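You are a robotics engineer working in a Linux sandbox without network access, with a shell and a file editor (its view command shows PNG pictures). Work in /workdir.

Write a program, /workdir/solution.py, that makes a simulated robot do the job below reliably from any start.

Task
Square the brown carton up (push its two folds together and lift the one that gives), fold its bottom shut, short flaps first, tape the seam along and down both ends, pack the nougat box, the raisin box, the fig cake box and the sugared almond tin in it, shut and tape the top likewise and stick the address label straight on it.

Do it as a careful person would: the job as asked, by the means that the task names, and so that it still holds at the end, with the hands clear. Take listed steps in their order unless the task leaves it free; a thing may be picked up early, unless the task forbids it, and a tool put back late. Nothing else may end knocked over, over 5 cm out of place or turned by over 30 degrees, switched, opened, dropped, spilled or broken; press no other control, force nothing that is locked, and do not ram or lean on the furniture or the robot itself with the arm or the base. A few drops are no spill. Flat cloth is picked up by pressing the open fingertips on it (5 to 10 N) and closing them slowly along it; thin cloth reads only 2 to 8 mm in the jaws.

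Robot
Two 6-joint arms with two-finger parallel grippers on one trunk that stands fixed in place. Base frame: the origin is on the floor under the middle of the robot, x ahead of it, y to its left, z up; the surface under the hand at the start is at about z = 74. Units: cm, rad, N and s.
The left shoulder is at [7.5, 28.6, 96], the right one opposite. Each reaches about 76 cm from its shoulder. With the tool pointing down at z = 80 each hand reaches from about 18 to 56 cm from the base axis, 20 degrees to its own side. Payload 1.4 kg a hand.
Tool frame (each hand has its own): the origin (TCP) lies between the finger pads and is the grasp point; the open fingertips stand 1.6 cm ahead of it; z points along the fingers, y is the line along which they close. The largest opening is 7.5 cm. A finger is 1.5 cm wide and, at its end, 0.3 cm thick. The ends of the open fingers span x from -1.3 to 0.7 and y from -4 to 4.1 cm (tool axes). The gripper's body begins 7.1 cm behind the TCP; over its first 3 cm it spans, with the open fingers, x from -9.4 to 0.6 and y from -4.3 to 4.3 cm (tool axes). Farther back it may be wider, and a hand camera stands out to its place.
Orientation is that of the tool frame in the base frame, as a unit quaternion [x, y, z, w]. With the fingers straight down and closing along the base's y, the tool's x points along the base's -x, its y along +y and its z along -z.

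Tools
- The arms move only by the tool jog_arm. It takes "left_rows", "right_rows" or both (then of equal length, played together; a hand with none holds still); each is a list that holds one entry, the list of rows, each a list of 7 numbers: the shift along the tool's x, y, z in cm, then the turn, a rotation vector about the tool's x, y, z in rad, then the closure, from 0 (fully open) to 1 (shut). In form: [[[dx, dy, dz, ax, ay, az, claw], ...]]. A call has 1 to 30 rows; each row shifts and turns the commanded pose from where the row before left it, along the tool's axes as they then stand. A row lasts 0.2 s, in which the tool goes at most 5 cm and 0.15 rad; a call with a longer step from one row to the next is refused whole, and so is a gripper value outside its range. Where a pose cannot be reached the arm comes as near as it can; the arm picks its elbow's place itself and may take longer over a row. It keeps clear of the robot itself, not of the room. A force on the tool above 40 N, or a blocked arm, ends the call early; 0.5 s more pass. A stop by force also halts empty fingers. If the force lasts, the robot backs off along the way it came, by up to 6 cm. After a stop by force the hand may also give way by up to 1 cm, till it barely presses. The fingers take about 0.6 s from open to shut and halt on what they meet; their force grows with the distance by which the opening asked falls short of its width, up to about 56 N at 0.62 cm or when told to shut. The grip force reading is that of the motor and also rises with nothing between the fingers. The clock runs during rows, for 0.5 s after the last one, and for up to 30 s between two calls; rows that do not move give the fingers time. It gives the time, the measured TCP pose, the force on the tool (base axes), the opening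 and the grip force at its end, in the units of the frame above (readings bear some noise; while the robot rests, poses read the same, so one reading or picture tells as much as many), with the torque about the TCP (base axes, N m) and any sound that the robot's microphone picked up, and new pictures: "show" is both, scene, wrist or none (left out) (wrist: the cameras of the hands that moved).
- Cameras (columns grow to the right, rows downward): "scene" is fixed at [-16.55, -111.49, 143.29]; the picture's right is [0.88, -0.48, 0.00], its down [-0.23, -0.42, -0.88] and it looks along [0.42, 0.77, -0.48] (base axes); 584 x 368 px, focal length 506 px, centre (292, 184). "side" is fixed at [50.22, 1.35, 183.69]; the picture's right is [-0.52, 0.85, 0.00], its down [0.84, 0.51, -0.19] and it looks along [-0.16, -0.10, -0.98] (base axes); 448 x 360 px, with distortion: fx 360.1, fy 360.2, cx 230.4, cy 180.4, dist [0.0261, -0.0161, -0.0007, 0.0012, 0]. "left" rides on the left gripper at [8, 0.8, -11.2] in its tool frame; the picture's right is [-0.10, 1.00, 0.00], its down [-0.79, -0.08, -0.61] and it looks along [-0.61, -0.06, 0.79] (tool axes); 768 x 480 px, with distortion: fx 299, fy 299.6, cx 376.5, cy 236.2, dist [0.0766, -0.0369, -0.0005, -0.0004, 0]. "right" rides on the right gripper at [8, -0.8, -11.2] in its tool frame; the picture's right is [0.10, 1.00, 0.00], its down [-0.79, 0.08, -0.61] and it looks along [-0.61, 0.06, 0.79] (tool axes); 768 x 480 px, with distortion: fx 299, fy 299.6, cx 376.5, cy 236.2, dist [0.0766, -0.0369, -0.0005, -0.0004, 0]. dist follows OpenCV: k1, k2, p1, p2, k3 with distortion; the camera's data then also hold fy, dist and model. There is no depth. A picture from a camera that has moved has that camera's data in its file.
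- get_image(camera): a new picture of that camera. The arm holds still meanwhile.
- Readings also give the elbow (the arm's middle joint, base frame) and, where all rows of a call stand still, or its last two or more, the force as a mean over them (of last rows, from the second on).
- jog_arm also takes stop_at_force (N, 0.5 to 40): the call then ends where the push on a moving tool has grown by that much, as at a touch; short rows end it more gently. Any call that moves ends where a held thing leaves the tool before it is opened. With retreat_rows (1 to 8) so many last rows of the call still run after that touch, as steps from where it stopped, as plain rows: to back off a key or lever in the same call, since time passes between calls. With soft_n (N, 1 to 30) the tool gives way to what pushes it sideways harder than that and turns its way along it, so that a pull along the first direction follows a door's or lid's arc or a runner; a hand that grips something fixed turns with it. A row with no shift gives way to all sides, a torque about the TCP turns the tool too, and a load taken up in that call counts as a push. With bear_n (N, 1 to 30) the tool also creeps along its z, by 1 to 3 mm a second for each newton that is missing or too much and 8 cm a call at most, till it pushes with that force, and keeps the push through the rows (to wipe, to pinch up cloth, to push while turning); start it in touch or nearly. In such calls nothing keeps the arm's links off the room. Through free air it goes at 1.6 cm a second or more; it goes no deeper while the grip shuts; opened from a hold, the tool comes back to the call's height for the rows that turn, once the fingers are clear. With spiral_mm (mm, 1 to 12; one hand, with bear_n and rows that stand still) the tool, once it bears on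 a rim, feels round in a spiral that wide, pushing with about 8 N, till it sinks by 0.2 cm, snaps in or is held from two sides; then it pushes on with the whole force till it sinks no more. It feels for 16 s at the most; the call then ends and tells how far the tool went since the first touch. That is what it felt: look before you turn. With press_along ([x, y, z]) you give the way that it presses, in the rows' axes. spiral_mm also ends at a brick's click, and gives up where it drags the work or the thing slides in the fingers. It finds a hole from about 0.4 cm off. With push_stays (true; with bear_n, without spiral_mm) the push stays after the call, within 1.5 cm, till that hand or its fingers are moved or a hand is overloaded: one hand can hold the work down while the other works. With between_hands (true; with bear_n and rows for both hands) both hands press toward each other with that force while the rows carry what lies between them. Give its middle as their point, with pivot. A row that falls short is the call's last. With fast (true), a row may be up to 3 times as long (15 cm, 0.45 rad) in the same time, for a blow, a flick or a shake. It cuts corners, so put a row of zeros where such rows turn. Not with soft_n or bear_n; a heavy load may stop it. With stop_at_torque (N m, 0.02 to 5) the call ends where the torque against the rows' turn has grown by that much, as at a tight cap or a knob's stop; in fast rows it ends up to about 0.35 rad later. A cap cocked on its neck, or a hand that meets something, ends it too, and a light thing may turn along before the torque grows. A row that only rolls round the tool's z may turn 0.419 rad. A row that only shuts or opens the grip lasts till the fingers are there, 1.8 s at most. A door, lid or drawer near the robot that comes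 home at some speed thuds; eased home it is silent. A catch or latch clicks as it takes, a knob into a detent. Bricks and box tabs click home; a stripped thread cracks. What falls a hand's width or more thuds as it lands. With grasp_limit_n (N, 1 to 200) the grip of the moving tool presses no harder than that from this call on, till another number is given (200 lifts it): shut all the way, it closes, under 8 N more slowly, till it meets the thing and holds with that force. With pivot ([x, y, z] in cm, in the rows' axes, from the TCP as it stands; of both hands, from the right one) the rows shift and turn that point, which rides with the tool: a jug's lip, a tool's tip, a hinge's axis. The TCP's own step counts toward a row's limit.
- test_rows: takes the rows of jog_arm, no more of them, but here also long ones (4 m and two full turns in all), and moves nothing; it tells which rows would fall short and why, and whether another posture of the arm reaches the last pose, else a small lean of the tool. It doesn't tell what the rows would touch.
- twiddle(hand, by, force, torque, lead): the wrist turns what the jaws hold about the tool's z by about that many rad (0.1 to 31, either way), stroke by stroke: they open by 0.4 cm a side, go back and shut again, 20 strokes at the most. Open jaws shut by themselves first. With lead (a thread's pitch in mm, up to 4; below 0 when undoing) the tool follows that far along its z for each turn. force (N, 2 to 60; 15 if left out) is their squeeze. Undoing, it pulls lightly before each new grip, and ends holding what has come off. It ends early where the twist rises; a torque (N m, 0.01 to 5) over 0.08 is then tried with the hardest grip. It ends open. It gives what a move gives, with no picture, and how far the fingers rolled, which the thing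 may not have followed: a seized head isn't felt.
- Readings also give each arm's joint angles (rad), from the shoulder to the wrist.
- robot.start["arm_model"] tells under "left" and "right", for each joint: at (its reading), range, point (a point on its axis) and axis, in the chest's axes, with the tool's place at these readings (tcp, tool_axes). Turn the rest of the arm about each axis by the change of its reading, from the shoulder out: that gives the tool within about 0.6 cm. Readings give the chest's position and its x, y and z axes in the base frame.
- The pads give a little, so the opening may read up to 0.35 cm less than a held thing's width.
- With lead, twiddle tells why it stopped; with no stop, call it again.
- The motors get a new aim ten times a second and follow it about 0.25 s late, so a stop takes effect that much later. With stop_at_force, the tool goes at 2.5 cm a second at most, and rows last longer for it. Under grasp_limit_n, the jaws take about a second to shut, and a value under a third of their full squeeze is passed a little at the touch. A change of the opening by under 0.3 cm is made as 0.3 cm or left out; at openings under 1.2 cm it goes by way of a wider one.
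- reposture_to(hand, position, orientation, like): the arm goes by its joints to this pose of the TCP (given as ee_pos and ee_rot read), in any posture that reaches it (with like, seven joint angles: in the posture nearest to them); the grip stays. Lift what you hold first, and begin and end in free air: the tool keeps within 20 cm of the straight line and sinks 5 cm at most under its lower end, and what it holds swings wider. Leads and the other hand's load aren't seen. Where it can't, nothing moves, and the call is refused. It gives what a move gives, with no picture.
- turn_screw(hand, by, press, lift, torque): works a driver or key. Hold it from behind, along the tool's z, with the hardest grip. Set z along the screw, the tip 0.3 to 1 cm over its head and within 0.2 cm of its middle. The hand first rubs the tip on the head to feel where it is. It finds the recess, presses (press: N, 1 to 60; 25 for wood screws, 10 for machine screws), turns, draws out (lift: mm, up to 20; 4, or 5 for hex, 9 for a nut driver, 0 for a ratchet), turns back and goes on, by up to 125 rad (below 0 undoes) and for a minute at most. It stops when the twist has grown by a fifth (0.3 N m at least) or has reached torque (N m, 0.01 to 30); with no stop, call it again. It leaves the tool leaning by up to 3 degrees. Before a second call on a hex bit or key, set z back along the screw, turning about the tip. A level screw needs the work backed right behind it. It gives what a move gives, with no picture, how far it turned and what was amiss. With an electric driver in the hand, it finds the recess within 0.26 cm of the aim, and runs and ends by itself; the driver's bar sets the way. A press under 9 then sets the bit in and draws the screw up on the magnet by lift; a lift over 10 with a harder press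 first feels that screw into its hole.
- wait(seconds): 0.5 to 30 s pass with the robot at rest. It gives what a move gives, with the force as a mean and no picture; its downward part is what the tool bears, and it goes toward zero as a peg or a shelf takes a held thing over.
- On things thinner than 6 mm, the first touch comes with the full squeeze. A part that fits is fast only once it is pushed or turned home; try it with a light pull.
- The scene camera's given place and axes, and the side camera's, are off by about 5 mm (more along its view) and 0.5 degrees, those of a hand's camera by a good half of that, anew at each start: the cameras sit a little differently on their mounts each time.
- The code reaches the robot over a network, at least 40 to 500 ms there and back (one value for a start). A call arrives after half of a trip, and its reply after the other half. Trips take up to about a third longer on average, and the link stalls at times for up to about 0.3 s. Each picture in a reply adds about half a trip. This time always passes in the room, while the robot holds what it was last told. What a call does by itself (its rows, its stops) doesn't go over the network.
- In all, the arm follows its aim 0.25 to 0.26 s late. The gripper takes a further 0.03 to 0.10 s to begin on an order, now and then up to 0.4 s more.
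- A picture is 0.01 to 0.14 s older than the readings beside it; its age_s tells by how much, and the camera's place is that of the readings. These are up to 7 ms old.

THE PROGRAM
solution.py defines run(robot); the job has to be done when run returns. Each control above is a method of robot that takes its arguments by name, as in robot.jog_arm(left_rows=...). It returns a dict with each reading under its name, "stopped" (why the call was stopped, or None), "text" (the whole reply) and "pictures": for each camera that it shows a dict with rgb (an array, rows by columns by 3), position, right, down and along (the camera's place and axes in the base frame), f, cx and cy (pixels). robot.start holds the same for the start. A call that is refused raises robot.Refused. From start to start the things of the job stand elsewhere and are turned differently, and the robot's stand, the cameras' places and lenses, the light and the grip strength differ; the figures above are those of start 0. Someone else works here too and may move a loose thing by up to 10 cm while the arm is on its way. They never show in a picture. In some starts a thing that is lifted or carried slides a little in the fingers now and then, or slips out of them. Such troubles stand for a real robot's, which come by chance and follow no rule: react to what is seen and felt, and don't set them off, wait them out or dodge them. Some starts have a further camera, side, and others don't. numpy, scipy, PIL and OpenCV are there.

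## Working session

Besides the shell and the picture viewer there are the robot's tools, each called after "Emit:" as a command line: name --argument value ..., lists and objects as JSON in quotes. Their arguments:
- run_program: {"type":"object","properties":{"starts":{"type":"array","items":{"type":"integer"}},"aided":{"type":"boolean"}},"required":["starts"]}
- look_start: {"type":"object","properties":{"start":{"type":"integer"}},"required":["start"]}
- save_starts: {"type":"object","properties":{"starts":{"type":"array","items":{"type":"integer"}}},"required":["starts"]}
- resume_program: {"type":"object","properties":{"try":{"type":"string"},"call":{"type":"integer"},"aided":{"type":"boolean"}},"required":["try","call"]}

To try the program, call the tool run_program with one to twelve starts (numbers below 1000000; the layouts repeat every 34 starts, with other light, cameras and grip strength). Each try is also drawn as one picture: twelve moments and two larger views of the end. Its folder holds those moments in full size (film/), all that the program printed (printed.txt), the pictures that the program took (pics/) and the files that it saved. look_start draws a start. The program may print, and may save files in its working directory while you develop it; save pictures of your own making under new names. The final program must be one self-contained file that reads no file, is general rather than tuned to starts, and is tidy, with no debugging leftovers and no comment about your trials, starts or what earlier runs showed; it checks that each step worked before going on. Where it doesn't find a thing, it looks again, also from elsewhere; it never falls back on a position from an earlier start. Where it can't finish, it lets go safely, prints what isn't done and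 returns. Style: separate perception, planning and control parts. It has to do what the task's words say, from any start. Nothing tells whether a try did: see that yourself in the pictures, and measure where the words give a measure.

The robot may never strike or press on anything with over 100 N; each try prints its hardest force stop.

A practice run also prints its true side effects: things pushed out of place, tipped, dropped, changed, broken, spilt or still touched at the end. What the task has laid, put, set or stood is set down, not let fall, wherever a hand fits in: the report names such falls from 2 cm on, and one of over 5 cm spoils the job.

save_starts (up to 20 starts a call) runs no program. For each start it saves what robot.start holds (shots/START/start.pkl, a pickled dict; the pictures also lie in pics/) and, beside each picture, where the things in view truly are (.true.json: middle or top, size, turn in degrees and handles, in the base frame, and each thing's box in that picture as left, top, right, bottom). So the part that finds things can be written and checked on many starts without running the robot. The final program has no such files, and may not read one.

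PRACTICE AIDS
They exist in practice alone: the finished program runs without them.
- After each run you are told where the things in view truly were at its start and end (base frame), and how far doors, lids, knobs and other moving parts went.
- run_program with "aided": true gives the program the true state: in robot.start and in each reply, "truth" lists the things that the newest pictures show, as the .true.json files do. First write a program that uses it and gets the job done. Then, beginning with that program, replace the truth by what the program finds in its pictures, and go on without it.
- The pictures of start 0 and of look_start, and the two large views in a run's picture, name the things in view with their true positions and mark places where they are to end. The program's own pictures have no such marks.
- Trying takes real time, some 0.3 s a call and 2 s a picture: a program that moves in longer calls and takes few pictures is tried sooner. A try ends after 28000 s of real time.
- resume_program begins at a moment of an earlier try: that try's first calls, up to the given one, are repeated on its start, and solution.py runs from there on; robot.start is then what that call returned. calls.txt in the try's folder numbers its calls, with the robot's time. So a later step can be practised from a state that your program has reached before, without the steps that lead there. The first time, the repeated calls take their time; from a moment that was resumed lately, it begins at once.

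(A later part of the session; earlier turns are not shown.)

```bash
cd /workdir; ls src tools dev; wc -l src/*.py; cat /tmp/dry1.txt | tail -n 40
```

```text
dev:
base.py
dbg.py
debug.py
exp.py
exp2.py
exp3.py
exp_cal.py
exp_chain.py
exp_square.py
exp_v1.py
plan.py
rig.py
steps.py
steps_aided_v1.py
x_drag.py
x_job.py

src:
a_geometry.py
b_arms.py
c_shapes.py
d_vision.py
e_world.py
f_room.py
g_plans.py
h_rig.py
i_eyes.py
j_skills.py
k_job.py

tools:
bg.sh
board1.py
build.py
cal1.py
cal2.py
cal3.py
cal4.py
cal5.py
calls.py
cart1.py
common.py
crack.py
dry.py
env.py
fitarms.py
fitarms2.py
fitbody.py
flipsearch.py
gun1.py
lg.py
maps.py
mk.py
mont.py
ov0.py
packsearch.py
plan1.py
shape1.py
stationB.py
sub.py
surv1.py
surv_s.pkl
tape.py
tapesearch.py
tapesearch2.py
tapesearch3.py
tapesearch4.py
up.py
v.py
vis.py
w42.pkl
w42.py
   158 src/a_geometry.py
    98 src/b_arms.py
    78 src/c_shapes.py
   252 src/d_vision.py
   271 src/e_world.py
   143 src/f_room.py
   717 src/g_plans.py
   257 src/h_rig.py
    72 src/i_eyes.py
   556 src/j_skills.py
    61 src/k_job.py
  2663 total
23 sim 1141 calls 468 pics 203 cpu 49 fig(31,31) rai(31,22) sug(40,31) slidelr1.0 draw2/8!0 bring bring | 
0 sim 1099 calls 451 pics 197 cpu 46 fig(28,41) sug(37,41) slidelr1.0 bring bring | 
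1 sim 1071 calls 438 pics 194 cpu 38 fig(31,45) slidelr1.0 bring bring | 
2 sim 1144 calls 474 pics 203 cpu 48 fig(30,31) nou(43,31) rai(48,20) sug(29,22) slidelr1.0 bring bring | 
3 sim 1142 calls 473 pics 208 cpu 50 fig(30,27) sug(42,45) nou(43,31) slidelr0.8 slidelr1.0 bring bring | 
4 sim 1112 calls 463 pics 200 cpu 40 fig(35,46) sug(45,45) slidelr1.0 bring fig(41,34) bring | 
5 sim 1097 calls 452 pics 195 cpu 41 sug(30,45) slidel1.0 bring fig(39,30) bring | 
6 sim 1132 calls 465 pics 200 cpu 43 fig(31,44) sug(41,45) slidelr1.0 bring fig(37,30) bring | take324 l thing:-0.7
8 sim 1083 calls 440 pics 192 cpu 43 fig(31,49) slidel1.0 bring bring | 
9 sim 1100 calls 451 pics 197 cpu 41 fig(36,44) sug(34,33) slidelr1.0 bring bring | 
11 sim 1104 calls 452 pics 197 cpu 46 fig(40,46) slidelr1.0 bring sug(43,27)!2 bring | 
12 sim 1152 calls 476 pics 203 cpu 43 fig(35,41) nou(38,32) sug(44,41) rai(34,21) slidelr1.0 bring bring | 
13 sim 1128 calls 465 pics 200 cpu 44 fig(36,41) sug(45,41) nou(49,28) slidelr1.0 bring bring | take324 l thing:0.2
14 sim 1160 calls 484 pics 206 cpu 51 fig(41,36) nou(50,32)!2 rai(41,21) sug(50,20) slidelr1.0 draw2/8!0 bring rai(42,35) | 
15 sim 1145 calls 475 pics 203 cpu 43 fig(36,41) nou(40,17) sug(45,40) slidelr1.0 bring fig(45,18) bring | 
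16 sim 1140 calls 473 pics 203 cpu 52 fig(31,30) nou(44,30) rai(28,19) sug(47,17)!2 slidelr1.0 bring bring | 
18 sim 1182 calls 496 pics 209 cpu 48 fig(41,36) rai(41,27) nou(51,24) sug(50,37) slidelr1.0 draw2/8!0 bring nou(48,21)!2 fig(40,37) | 
19 sim 1100 calls 457 pics 196 cpu 60 fig(31,32) nou(44,32) rai(31,23) sug(30,13) slidelr1.0 bring bring | TROUBLE take the label: there is no way for the left hand (peel527 approach75)
20 sim 1165 calls 489 pics 204 cpu 57 fig(27,45) rai(31,37) sug(37,45) slidel1.0 bring fig(33,26) rai(33,30) bring | approach80<roll_up r trunk:-0.5
21 sim 1120 calls 463 pics 200 cpu 39 nou(33,48) sug(45,50) slidelr1.0 bring nou(33,46) bring | 
22 sim 1120 calls 462 pics 198 cpu 45 fig(31,49) sug(41,50) slidel1.0 bring fig(31,44) bring | 
24 sim 1154 calls 481 pics 206 cpu 51 fig(41,36) sug(50,33) slidelr1.0 draw6/24!0 bring nou(55,20) fig(40,33) draw6/24!0 | take324 l thing:-0.6
25 sim 1137 calls 475 pics 203 cpu 42 fig(31,45) sug(41,46) slidelr1.0 bring nou(44,29) fig(41,30) bring | 
26 sim 1065 calls 438 pics 194 cpu 39 sug(30,50) slidelr1.0 bring bring | 
27 sim 1198 calls 504 pics 212 cpu 53 fig(36,31) nou(38,22) rai(49,28) sug(48,16) slidelr1.0 draw4/16!0 bring nou(38,17) bring draw4/16!0 | 
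28 sim 1205 calls 502 pics 212 cpu 58 fig(41,36) nou(50,31) rai(41,21) sug(51,19) slidelr1.0 draw3/12!0 bring rai(42,34) bring draw3/12!0 | 
29 sim 1086 calls 442 pics 194 cpu 56 fig(31,36) slidelr1.0 bring bring | 
30 sim 1158 calls 482 pics 206 cpu 50 fig(35,36) nou(38,27) rai(35,18) sug(44,36) slidelr1.0 draw2/8!0 bring bring | 
31 sim 1124 calls 463 pics 200 cpu 47 fig(28,41) nou(41,40) sug(36,31) slidelr1.0 bring bring | 
32 sim 1158 calls 476 pics 201 cpu 50 sug(39,46) fig(48,42) nou(41,19)!4 slidel1.0 bring nou(61,44)!2 bring | take324 l thing:-0.4
33 sim 1116 calls 463 pics 200 cpu 51 sug(30,50) slidelr1.0 bring nou(47,41) fig(40,24) bring | take nou lack:3; take319 l thing:0.1; take320 l thing:0.1
```

```bash
cd /workdir; cat src/j_skills.py
```

```text
# ======================================================================================================================
# Control: the steps of the job
# ======================================================================================================================
class Skill:
    """Steps that share the rig, the eyes and the schedule."""
    ATTEMPTS = 5

    def __init__(self, rig, eyes):
        self.rig, self.eyes, self.world = rig, eyes, rig.world
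        self.schedule, self.guesses, self.attempt = None, [], 0

    @property
    def flaps(self):
        return self.world.rest('carton')[1:]

    def insist(self, step, *arguments):
        """Takes a step; after trouble, frees the hands, looks again and takes it anew."""
        for self.attempt in range(self.ATTEMPTS):
            self.guesses = [self.world.guess('carton')]
            try:
                return step(*arguments)
            except Trouble:
                if self.attempt == self.ATTEMPTS - 1:
                    raise
            lost = self.back_off()
            self.eyes.seek('carton', self.guesses)
            for name in lost:
                self.eyes.seek(name)

    def foresee(self, place=None, spread=0.8, flaps=(), **shape):
        """The carton is about to come to that place, with those flaps bent; after trouble it may or may not have."""
        self.world.expect('carton', place, spread, **shape)
        self.world.bent(dict(flaps))
        self.guesses.append(self.world.guess('carton'))

    def back_off(self):
        """Frees the hands from whatever they touch; what they carry stays in them. Gives the things that they have lost."""
        rig, world, lost = self.rig, self.world, []
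        for hand, arm in rig.arms.items():
            arm.point = TIP
            with contextlib.suppress(Trouble):
                if not self.eyes.resting(hand):
                    rig.lift(0.5, hand)
                    rig.move(**{hand: ()}, rest=4)
                for name, (_, grip) in [item for item in world.held.items() if item[1][0] == hand and arm.gap < 1]:
                    fallen = rig.at(hand) @ grip.inv()
                    world.expect(name, on_table(*fallen.p[:2], fallen.yaw), 2.5, rest=())
                    arm.carry()
                    lost.append(name)
                if arm.weight:
                    rig.move(**{hand: rig.at(hand).shifted(Z * 7)}, speed=6)
                elif not self.eyes.resting(hand):
                    if arm.aim.claw == 1 and arm.gap > 0.12:
                        rig.move(**{hand: max(1 - (arm.gap + 2) / FULL_GAP, 0)}, rest=3)
                    rig.move(**{hand: [rig.at(hand).ahead(-4), rig.at(hand).ahead(-6).shifted(Z * 2)]}, speed=6)
        return lost

    def fitted(self, plan):
        """The plan, suited to where its thing now is."""
        plan = copy.copy(plan)
        plan.follow(self.world)
        tune(self.world, [plan])
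        return plan

    def approach(self, plan, stance, claw):
        """Brings the hands to stance(), which hangs on the plan; looks from there, and corrects both."""
        for _ in range(3):
            goals = stance()
            self.eyes.rest(*(hand for hand in HANDS if hand not in goals))
            order = sorted(goals, key=lambda hand: -self.rig.apart(hand, goals[hand]))
            if len(order) == 2 and self.rig.apart(order[0], goals[order[0]]) < 2:
                self.eyes.rest(order[1])
            for hand in order:
                self.rig.travel(hand, goals[hand], 1 if self.rig.arms[hand].weight else claw[hand] if isinstance(claw, dict) else claw)
            if not self.eyes.see(plan.thing, *goals):
                self.eyes.seek(plan.thing)
            plan.follow(self.world)
            if all(norm(self.rig.goal(hand).p - pose.p) < 2 for hand, pose in stance().items()):
                return self.rig.reach(**stance())
        raise Trouble(f'the {plan.thing} does not keep its place')

    def pinch(self, force, *hands):
        self.rig.grip(force, *hands)
        check(all(0.1 < self.rig.gap(hand) < 1.0 for hand in hands), 'a flap is not between the fingers')

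    def draw(self, move, width):
        """Pinches a thing and draws it over the table to the move's place."""
        rig, hand = self.rig, move.hand
        self.approach(move, lambda: {hand: (move.start @ move.grip).ahead(-5)}, 1 - move.OPENING / FULL_GAP)
        rig.reach(**{hand: move.start @ move.grip})
        rig.grip(30, hand)
        check(abs(rig.gap(hand) / width - 1) < 0.7, f'the {move.thing} is not between the fingers')
        self.world.expect(move.thing, move.place, 1.0)
        self.guesses.append(self.world.guess('carton'))
        rig.reach(**{hand: move.way() + [move.place @ move.grip]}, speed=7)
        rig.move(**{hand: 1 - (width + 2.6) / FULL_GAP}, rest=3)
        rig.move(**{hand: (move.place @ move.grip).ahead(-5)})

    def bring(self, plan, hinge):
        """Draws the open carton to the plan's place, unless it stands well for it."""
        if not suits(self.world, plan):
            self.draw(best_of(self.world, Bringing.options(plan.place, self.world.place('carton'), hinge)), 0.5)


class Erecting(Skill):
    """From the flat carton to one that stands with its bottom up, and from there, once that is taped, to one with its top up."""

    def slide(self):
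        rig, world = self.rig, self.world
        for _ in range(7):
            if suits(world, self.schedule.square):
                return
            stroke = Sliding(self.schedule.square.place, start=world.place('carton')).stroke(world)
            check(stroke, 'the flat carton cannot be slid')
            self.approach(stroke, lambda: stroke.pressing(0, 4), 1)
            hands, end = list(stroke.points), stroke.shares[-1]
            rig.reach(**stroke.pressing(0, 2))
            rig.move(**stroke.pressing(0, 0.7, stroke.PRESS), speed=3)
            self.foresee(stroke.pose(end), 1.5)
            rig.move(**{hand: [stroke.pressing(share, 0.7, stroke.PRESS)[hand] for share in stroke.shares] for hand in hands}, speed=6)
            rig.track(**stroke.pressing(end, 0.7, stroke.PRESS), tries=2)
            rig.lift(5, *hands)
            check(self.eyes.see('carton', *hands), 'the flat carton is not to be seen')

    def square(self):
        plan = self.fitted(self.schedule.square)
        if plan.opened < 7:
            self.world.expect('carton', rest=())
            self.slide()
            plan = self.fitted(plan)
            self.crack(plan)
        if abs(plan.opened - 90) > 8:
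            self.raise_wall(plan)
        check(abs(self.world.rest('carton')[0]) < 12, 'the carton does not stay square')

    def crack(self, plan):
        """Pins the lower side by the rim of a flap, feels for the right fold and raises it a little."""
        rig, ahead = self.rig, lambda distance: plan.fold.R[:, 0] * distance
        self.approach(plan, lambda: dict(left=plan.rim(-9, 2.5), right=plan.edge(-17.2, 2.5)), dict(left=0, right=1))
        rig.move(left=plan.rim(-8.7, 1.3), right=plan.edge(-16.7, 1.3))
        rig.skim('left', ahead(1), 2.2, 0.62)
        pinned = rig.goal('left').shifted(ahead(0.6) - Z * 0.4)
        rig.move(left=[pinned, Push(pinned, ahead(1) - Z * 11, plan.LOWER_TIP)], speed=2, rest=2)
        met = rig.skim('right', plan.fold.R[:, 1], 3.6, 0.3)
        check(met, 'the fold was not felt')
        lift = partial(plan.lift, force=1 + 0.25 * self.attempt, felt=(plan.fold.inv() @ met @ plan.RIGHT_TIP)[1:], table=plan.CRACK)
        rig.move(right=lift(0), speed=2.5)
        rig.move(right=[lift(angle) for angle in (5, 12, 25, 32)], speed=4, rest=12)
        rig.move(right=[lift(12, force=0), plan.under(13)], speed=6)
        rig.move(left=[pinned.shifted(Z * 0.6), pinned.shifted(ahead(-2.8) + Z), pinned.shifted(ahead(-2.8) + Z * 5)], speed=6)
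        self.foresee(rest=[77])
        self.world.belief.loosen('carton', (0, 0, 0, 5))

    def raise_wall(self, plan):
        """Pins the lower side, and bends the walls well past square till they stay square."""
        rig, world = self.rig, self.world
        self.approach(plan, lambda: dict(left=plan.pin(-9, 1.6), right=plan.under(plan.opened)), 1)
        check(plan.opened > 6, 'the flat carton has not opened')
        pinned, first = plan.pin(-5.9, 0.6), max(min(plan.opened, 87) - 9, 5)
        rig.move(left=[plan.pin(-6.3, 1.4), pinned, Push(pinned, Z * -9, plan.LEFT_TIP)], speed=3, rest=2)
        rig.move(right=[plan.lift(angle) for angle in (first, 13, 25, 45, 65, 87) if angle >= first], speed=7)
        self.guesses = [(plan.place, 1.0, lying_carton, [shear]) for shear in (5, 20, 40, 60, 80)]
        for attempt in range(4):
            rig.move(right=[plan.lift(angle) for angle in np.linspace(87, 138, 4)], rest=10)
            rig.move(right=[plan.lift(angle, 0) for angle in (125, 105, 87, 68)], rest=2)
            if attempt:
                check(self.eyes.see('carton', *HANDS, guesses=self.guesses), 'the carton is not to be seen')
                if not 6 < world.rest('carton')[0] < 25:
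                    break
        rig.move(left=[pinned.shifted(Z * 0.6), pinned.ahead(-3).shifted(Z * 0.6), pinned.ahead(-7).shifted(Z)], speed=5)

    def upend(self):
        self.roll_up(self.schedule.upend, BOTTOM_UP)

    def right(self):
        self.roll_up(self.schedule.right, TOP_UP)

    def roll_up(self, plan, hinge):
        """Rolls the lying carton onto its far end by its side flaps, taking a new grip half way."""
        rig, world = self.rig, self.world
        if len(world.rest('carton')) == 5:
            return
        plan = self.fitted(plan)
        self.approach(plan, lambda: plan.rolled(0, False, 0, 3.6), 0.55)
        rig.reach(**plan.rolled(0, False), speed=5)
        self.pinch(10, *HANDS)
        self.foresee(plan.place, 1.2, shape=partial(standing_carton, hinge), rest=np.zeros(5))
        rig.both([plan.rolled(turn, False, 0.8) for turn in range(10, 50, 10)] + [plan.rolled(50, False, 0.3)])
        for hand in HANDS:
            rig.move(**{hand: 0.6}, rest=2)
            rig.reach(**{hand: plan.rolled(50, True, 0.3)[hand]}, speed=8)
            self.pinch(10, hand)
        rig.both([plan.rolled(turn, True, 1.0) for turn in range(60, 91, 10)] + [plan.rolled(90, True)], rest=2)
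        rig.move(0.6, 0.6, rest=3)
        rig.both([plan.rolled(90, True, 0, 5)], speed=6)
        check(self.eyes.see('carton', *HANDS), 'the carton does not stand')

    def topple(self):
        """Lifts the upturned carton by its near end, so that it swings round, and lays it on its far wall."""
        rig, world, force = self.rig, self.world, 6.0
        if world.shapes['carton'] is toppled_carton:
            return
        plan = self.fitted(self.schedule.topple)
        self.approach(plan, lambda: plan.taking(0.8, 0, 5), 0)
        rig.reach(**plan.taking(1.0))
        rig.move(**plan.taking(), speed=4)
        rig.move(**plan.taking(0, force), speed=3)
        self.foresee(plan.place, 1.5, shape=toppled_carton, rest=())
        rig.both([plan.lifting(share, force) for share in np.linspace(0.1, 1, 10)], speed=6, rest=6)
        rig.both([plan.lowering(ahead, z, 0, force) for ahead, z in ((5.5, 1.7), (2.5, 1.0), (0, 0))], speed=3)
        rig.move(**plan.lowering(0, 0, 0.6), speed=3)
        rig.both([plan.lowering(0, 0, 1.2, 0, 2), plan.lowering(0, 0, 1, 0, 6)])
        check(self.eyes.see('carton', *HANDS), 'the carton does not lie on its end wall')


class Closing(Skill):
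    """Shuts the upper flaps, short ones first, and tapes the seam."""

    def crease(self, hinge, flap):
        """Bends a short flap in a pinch, so that its crease is no longer stiff."""
        rig = self.rig
        self.bring(self.schedule.tuck[hinge], hinge)
        plan = self.fitted(self.schedule.tuck[hinge])
        self.approach(plan, lambda: dict(left=plan.short_pinch(flap, 0, 5.8)), 0.4)
        if self.flaps[flap] > 18:
            return
        rig.reach(left=plan.short_pinch(flap, 0), speed=8)
        self.pinch(45, 'left')
        self.foresee(flaps={flap: 28})
        rig.move(left=[plan.short_pinch(flap, angle) for angle in (13, 25, 40, 52)], rest=12)
        rig.move(left=plan.short_pinch(flap, 28))
        rig.move(left=0.6, rest=2)
        rig.move(left=[plan.short_pinch(flap, 28, 3), plan.short_pinch(flap, 20, 7)])

    def fold(self, plan, pair, force, angles, rests):
        """Pushes two facing flaps in at once; they spring back to about the rests (flap: angle)."""
        rig = self.rig
        self.approach(plan, lambda: pair(22, 0, 4.5, 1), 0.3)
        rig.move(**pair(22), speed=4)
        self.foresee(flaps=rests)
        for angle in angles:
            check(rig.track(**pair(angle, force), within=0.7) < 2.5, 'the flaps do not give')
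        rig.wait(2.5)

    def fold_shorts(self, hinge):
        plan = self.fitted(self.schedule.tuck[hinge])
        self.fold(plan, plan.shorts, 3.1, (38, 55, 75, 98, 122 if hinge == BOTTOM_UP else 110), {0: 70, 2: 70})
        self.rig.both([plan.shorts(75), plan.shorts(45, 0, 0, 2), plan.shorts(0, 0, 4, 2)])
        check(self.eyes.see('carton', *HANDS) and min(self.flaps[::2]) > 50, 'the short flaps are not down')

    def take_long(self, plan, flap, place):
        """Pinches a long flap's end, and by it carries the carton to the place."""
        rig = self.rig
        taking = lambda: plan.long_pinch(flap, max(self.flaps[flap] - 3, 0), 6 * (flap == 3))
        self.approach(plan, lambda: dict(right=taking().ahead(-6.5)), 0.45)
        rig.reach(right=taking(), speed=8)
        rig.move(right=(plan.long_pinch(flap, 3, 2), 1), rest=5, grasp_limit_n=45)
        check(0.1 < rig.gap('right') < 1.0, 'a long flap is not between the fingers')
        shares = np.linspace(0, 1, 3 + int(plan.place.gap(place)[1] / 0.25))
        way = [plan.at(plan.place.toward(place, share).shifted(Z * 0.3)).long_pinch(flap, 3) for share in shares]
        self.foresee(place)
        rig.reach(right=way + [plan.at(place).long_pinch(flap, 3)], speed=8)
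        plan.place = place

    def bend_long(self, plan, flap, *angles):
        self.foresee(flaps={flap: 37, 0: 86, 2: 86})
        for angle in angles:
            self.rig.track(right=Push(plan.long_pinch(flap, angle, 2), -Z), tries=1)

    def leave_long(self, plan, flap):
        rig = self.rig
        rig.wait(3)
        rig.move(right=plan.long_pinch(flap, 42), speed=6)
        rig.move(right=0.65, rest=2)
        rig.move(right=plan.leaving(flap))
        check(self.eyes.see('carton', 'right') and self.flaps[flap] > plan.BENT, 'a long flap has not stayed in')

    def tuck(self, hinge):
        """Bends the near long flap in while the left fingers hold both short flaps down."""
        rig, plan = self.rig, copy.copy(self.schedule.tuck[hinge])
        if self.flaps[1] > plan.BENT:
            return
        plan.follow(self.world)
        self.take_long(plan, 1, self.schedule.tuck[hinge].place)
        rig.travel('left', plan.hold(2.5, 14, 5, 15), 1)
        rig.reach(left=[plan.hold(2.5, 5, 5, 8), plan.hold(3, -6, 4.5)], speed=8)
        rig.move(left=Push(plan.hold(3.2, -6, -1.2), Z * -2.5), speed=5)
        self.bend_long(plan, 1, 20, 38)
        rig.move(left=[plan.hold(3.2, -6, 2), plan.hold(3, 5, 3, 8), plan.hold(3, 16, 4, 15)])
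        self.bend_long(plan, 1, 54, 70)
        self.leave_long(plan, 1)

    def turn_and_bend(self, hinge):
        """Swings the carton lengthwise by its far long flap, and bends that in."""
        plan = copy.copy(self.schedule.seal[hinge])
        if self.flaps[3] > plan.BENT:
            return
        plan.follow(self.world)
        self.take_long(plan, 3, self.schedule.seal[hinge].place)
        self.bend_long(plan, 3, 25, 50, 70)
        self.leave_long(plan, 3)

    def fold_longs(self, hinge):
        plan = self.fitted(self.schedule.seal[hinge])
        self.fold(plan, plan.longs, 4.8, (45, 60, 75, 84), {1: 52, 3: 52})
        self.rig.both([plan.longs(70), plan.longs(45, 0, 0, 1), plan.longs(30, 0, 3, 2)])
        check(self.eyes.see('carton', *HANDS) and min(self.flaps[1::2]) > 36, 'the long flaps are not down')


class Handling(Skill):
    """Takes things up, and sets them down."""

    def take(self, plan, force, width, weight, balls):
        rig, hand = self.rig, plan.hand
        self.world.expect(plan.thing)
        self.approach(plan, lambda: {hand: plan.hover}, 0)
        rig.reach(**{hand: plan.pose.shifted(Z * 2).ahead(-0.7)})
        rig.reach(**{hand: plan.pose}, speed=4)
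        rig.grip(force, hand)
        check(abs(rig.gap(hand) - width) < 0.7, f'the {plan.thing} is not between the fingers')
        rig.arms[hand].carry(weight, plan.grip.inv() @ (Z * 2.5), balls)
        self.world.take(plan.thing, hand, plan.grip)
        rig.move(**{hand: plan.pose.shifted(Z * 8)})

    def lower(self, hand, way):
        """Lowers what the hand carries along the way, and stops holding its weight."""
        rig = self.rig
        for pose in way[:-1]:
            rig.move(**{hand: pose}, speed=7)
            check(norm(rig.arms[hand].error) < 2.0, 'something is in the way')
            rig.settle(hand, within=0.3, tries=1)
        rig.move(**{hand: way[-1]}, speed=3)
        rig.arms[hand].carry()
        rig.move(**{hand: ()})

    def set_down(self, plan):
        rig, hand = self.rig, plan.hand
        pose = plan.place @ self.world.place(plan.thing).inv()
        rig.travel(hand, pose.shifted(Z * 7))
        self.lower(hand, [pose.shifted(Z * z) for z in (2, 0.1)])
        self.world.expect(plan.thing, plan.place, rest=())
        rig.move(**{hand: 0}, rest=3)
        rig.move(**{hand: [pose.shifted(Z * 2).ahead(-0.7), pose.shifted(Z * 3).ahead(-4)]})


class Filling(Handling):
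    """Moves the goods out of the way, and later into the carton."""

    def take_goods(self, plan):
        self.take(plan, 16, GOODS[plan.thing][0][1], 1.2, goods_load(plan.thing, plan.grip))

    def any_grip(self, name):
        grips = [goods_grip(name, cos_sin(tilt)[1] + along, tilt) for along in (0, -1.5, 1.5)[:1 if name == TIN else 3]
                 for tilt in (0, 15, -15, 30, 45, 60)]
        return best_of(self.world, Fetching.options(self.world, name, grips))

    def park(self, name, for_long=True):
        world = self.world
        if name not in world.held:
            self.take_goods(self.any_grip(name))
        self.set_down(self.schedule.parking(world, name, for_long))

    def clear(self):
        """Parks the goods that are in the way, those first that are easiest to take."""
        waiting = set(GOODS)
        while names := [name for name in sorted(waiting) if self.schedule.in_the_way(self.world, name)]:
            name = min(names, key=lambda name: self.any_grip(name).lack)
            self.insist(self.park, name)
            waiting.remove(name)

    def pack(self, name):
        rig, world, plan = self.rig, self.world, copy.copy(self.schedule.pack)
        if name not in world.held:
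            self.bring(plan, TOP_UP)
            if self.schedule.packing_grip(world, name).lack > 2.5:
                self.park(name, for_long=False)
            self.take_goods(self.schedule.packing_grip(world, name))
        plan.follow(world)
        world.expect('carton', spread=0.4)
        self.approach(plan, lambda: dict(left=plan.way(name)[0] @ plan.grip(name)), 1)
        way = [foot @ plan.grip(name) for foot in plan.way(name)]
        self.lower('left', way[1:])
        world.remove(name)
        rig.move(left=1 - (GOODS[name][0][1] + 0.9) / FULL_GAP, rest=3)
        rig.move(left=way[-2::-1])


class Taping(Handling):
    """Rolls the tape up the far wall, along the seam and down the near wall, while the left hand holds the carton."""
    home = origin = None

    def roll(self, plan, *way, tries=1):
        """Leads the roller along the way; gives what it lacks of the end, in the carton's axes."""
        arm = self.rig.arms['right']
        arm.point = plan.grip.inv().p
        if way[1:]:
            self.rig.move(right=[plan.roller(*at) for at in way[:-1]], speed=4)
        self.rig.track(tries, 0.4, 4, right=plan.roller(*way[-1]))
        error, arm.point = arm.error, TIP
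        return error @ plan.place.R

    def roll_on_wall(self, plan, *way):
        """The same against an end wall, which may give way: the plan moves along with it."""
        lack = self.roll(plan, *way)[0]
        self.rig.arms['right'].aim.trim -= 0.8 * lack * plan.place.R[:, 0]
        plan.place = plan.place @ Pose(X * -lack)

    def watch(self, plan, *hands):
        """Looks where the shut carton has got to."""
        self.foresee(plan.place, rest=(self.world.rest('carton')[0], 90, 88, 90, 88))
        if self.eyes.see('carton', *hands):
            plan.follow(self.world)

    def take_gun(self, plan):
        """Takes the gun up, drawing it nearer first if it lies too far off for the grip."""
        fetch = best_of(self.world, plan.gun_fetches(self.world.place('gun')), 1.5)
        if norm(fetch.place.p - self.world.place('gun').p) > 1:
            move = best_of(self.world, Drawing.options(fetch.place, self.world.place('gun')))
            self.draw(move, HANDLE_WIDTH)
            self.origin = self.origin or move.start
        self.take(fetch, 200, HANDLE_WIDTH, 4.0, plan.gun_load())
        self.home = fetch

    def tape(self, hinge):
        rig, world, plan = self.rig, self.world, self.fitted(self.schedule.seal[hinge])
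        if 'gun' not in world.held:
            self.take_gun(plan)
        world.expect('carton', spread=0.4)
        self.approach(plan, lambda: dict(left=plan.weigh(7), right=plan.roller(plan.END + 1.8, 3, 36)), 0.2)
        for z, force in ((3.6, 1), (2, 7), (0.2, plan.WEIGHT)):
            error = rig.track(2, left=plan.weigh(z, force))
        check(error < 1.5, 'the long flaps do not lie flat')
        felt = copy.copy(plan)
        self.lay_far_leg(felt)
        self.lay_far_half(plan, felt)
        self.lay_near_half(felt)
        self.push_on(felt, plan.pushed.place)
        self.lay_near_leg(felt)
        world.expect('carton', spread=1.0)
        views = self.eyes.see('carton', 'left')
        check(views and min(self.flaps[1::2]) > 75, 'the tape does not hold the flaps')

    def lay_leg(self, plan, side, stops, forces):
        """Rolls along the far (1) or near (-1) wall by the stops (z, slope), ever harder till the tape is heard running."""
        wall, off = side * plan.END, side * (plan.END + 1.0)
        for force in forces:
            self.roll(plan, (off, *stops[0]), tries=3)
            self.rig.heard = ''
            for stop in (stops[0], *stops):
                self.roll_on_wall(plan, (wall, *stop, -side * force))
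            if 'rip' in self.rig.heard:
                return
            self.roll(plan, (off + side * 0.5, *stops[-1]))
        raise Trouble('the tape does not take on an end wall')

    def lay_far_leg(self, plan):
        end, r = plan.END, plan.ROLLER
        self.roll(plan, (end + 1.8, 1, 28), (end + 1.8, 1 - plan.LEG, 18))
        self.lay_leg(plan, 1, plan.FAR_LEG, (4, 6, 8))
        self.roll(plan, (end + 0.3, 0.3, 28), tries=2)
        self.watch(plan, *HANDS)
        self.roll(plan, (end - 0.2 * r, r, 32), (end - r - 0.8, r + 0.5, 33), tries=2)

    def lay_seam(self, plan, *stops):
        for x, slope, press in stops:
            lack = self.roll(plan, (x, plan.ROLLER, slope, 0, press))
            check(abs(lack[1]) < 2.2 and lack[2] < 1.8, 'the roller has left the seam')
        check('rip' in self.rig.heard and 'snap' not in self.rig.heard, 'the tape does not run')
        self.rig.heard = ''

    def lay_far_half(self, held, plan):
        """Rolls up to the left hand, which then lets go and looks where the carton is."""
        edge, stop = plan.END - plan.ROLLER, (plan.place.inv() @ held.place).p[0] + held.HALFWAY
        self.rig.heard = ''
        self.lay_seam(plan, (edge - 1.3, 32, 4), ((edge + stop) / 2 - 0.5, 28, 6), (stop, 24, 6))
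        self.rig.move(left=held.release())
        self.watch(plan, *HANDS)

    def lay_near_half(self, plan):
        end, r = plan.END, plan.ROLLER
        self.lay_seam(plan, (-2, 32, 6), (-6.7, 39, 6), (r + 0.8 - end, 42, 5))
        self.roll(plan, (r + 0.6 - end, r + 0.6, 42), tries=3)
        self.roll(plan, (-end - 0.5, r, 42), (-end - 0.6, -0.8, 43))
        self.roll(plan, (-end - 0.5, -1.6, 43), tries=3)

    def push_on(self, plan, goal):
        """Pushes the carton on with the roller, to where the gun has room at the near wall."""
        start, distance = plan.place, (plan.place.inv() @ goal.p)[0]
        for share in np.linspace(0, 1, 6):
            plan.place = start @ Pose(X * distance * share)
            self.roll(plan, (-plan.END, -1.7 - 0.5 * share, 44 + 11 * share, plan.drag))
        self.foresee(plan.place)

    def lay_near_leg(self, plan):
        """Rolls down the near wall while the left hand holds the carton, and tips the blade against it."""
        rig, end, leg = self.rig, plan.END, plan.LEG
        rig.travel('left', plan.side_hold(4), 1)
        self.watch(plan, 'left')
        rig.reach(left=plan.side_hold(2.5))
        rig.move(left=plan.side_hold(0.2, plan.WEIGHT), speed=4)
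        check('snap' not in rig.heard, 'the tape has parted')
        self.lay_leg(plan, -1, [(-2, 55), (-3.6, 55), (-leg, 55)], (6, 8.5, 11))
        for slope in (44, 37, 30):
            if 'snap' not in rig.heard:
                self.roll(plan, (-end, -leg, slope, 4))
        self.roll(plan, (-end - 3.8, -leg, 35), (-end - 3.8, 2, 35))
        self.world.expect('carton', plan.place)
        rig.move(left=[plan.side_hold(1), plan.side_hold(3).ahead(-10)])

    def put_back(self, hinge=TOP_UP):
        """Lays the gun down where it was taken and, after its last use, pushes it to where it was drawn from."""
        if 'gun' in self.world.held:
            self.set_down(self.home)
        if hinge == TOP_UP and self.origin and (self.origin.gap(self.world.place('gun')) > vec(2.5, 0.25)).any():
            self.draw(best_of(self.world, Drawing.options(self.origin, self.world.place('gun'))), HANDLE_WIDTH)


class Sticking(Skill):
    """Takes the label off its feeder and sticks it on the lid."""
    peeled = None

    def peel(self):
        rig, world = self.rig, self.world
        plan = self.peeled = self.fitted(Peeling())
        world.expect('feeder')
        self.approach(plan, lambda: dict(left=plan.pinch(5.5, 1)), 0.6)
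        rig.reach(left=plan.pinch(2.6, 0.2), speed=5)
        rig.reach(left=plan.pinch(), speed=4)
        rig.grip(40, 'left')
        rig.move(left=plan.way(), speed=4)
        patch = np.array([(x, y, FEEDER_HEIGHT + 0.05) for x in np.arange(-1, 4.5) for y in np.arange(-2.5, 3)])
        check((world.colour(self.eyes.views('left'), 'white', plan.place @ patch) or 0) < 0.3, 'the label is still on the feeder')
        rig.arms['left'].carry(0.02, TIP, np.array([(0, 0, 4, 4.0), (0, 0, 8, 4.0)]))

    def stick(self):
        rig, world = self.rig, self.world
        plan = self.fitted(Labelling(yaw=self.peeled.yaw))
        world.expect('carton', spread=0.4)
        self.approach(plan, lambda: dict(left=plan.lay(-2.6, 9), right=plan.sweep(4, 4, 0, 9)), 1)
        rig.reach(left=[plan.lay(x, z) for x, z in ((-2.6, 6.2), (-3.5, 4), (-4.1, 2), (-4.3, 0.9))], speed=3)
        rig.reach(right=[plan.sweep(3.5, 2.5), plan.sweep(3.5, 0.8)])
        rig.move(right=[plan.sweep(3.5, 0), plan.sweep(3.5, 0, 5)], speed=3, rest=2)
        rig.move(right=plan.sweep(1, 0, 5), speed=3)
        rig.arms['left'].carry()
        rig.move(left=(plan.lay(-4.3, 1.3), 0.85), rest=4)
        rig.move(left=[plan.lay(-7.4, 1.3), plan.lay(-9.9, 3.5)], speed=3)
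        self.eyes.rest('left')
        rig.move(right=plan.sweep(-5, 0, 5), speed=3)
        rig.lift(6, 'right')
        spot = plan.place @ plan.SPOT
        world.put('label', partial(label_blocks, spot.p[2] - TABLE + 0.1), (*spot.p[:2], spot.yaw), (1.5, 1.0, 4.0))
        views = self.eyes.views(*HANDS)
        check(world.update(views, 'label') and world.update(views, 'carton'), 'the label is not on the lid')
        check(abs(wrap(world.place('label').yaw - world.place('carton').yaw)) < 8, 'the label is askew')
```

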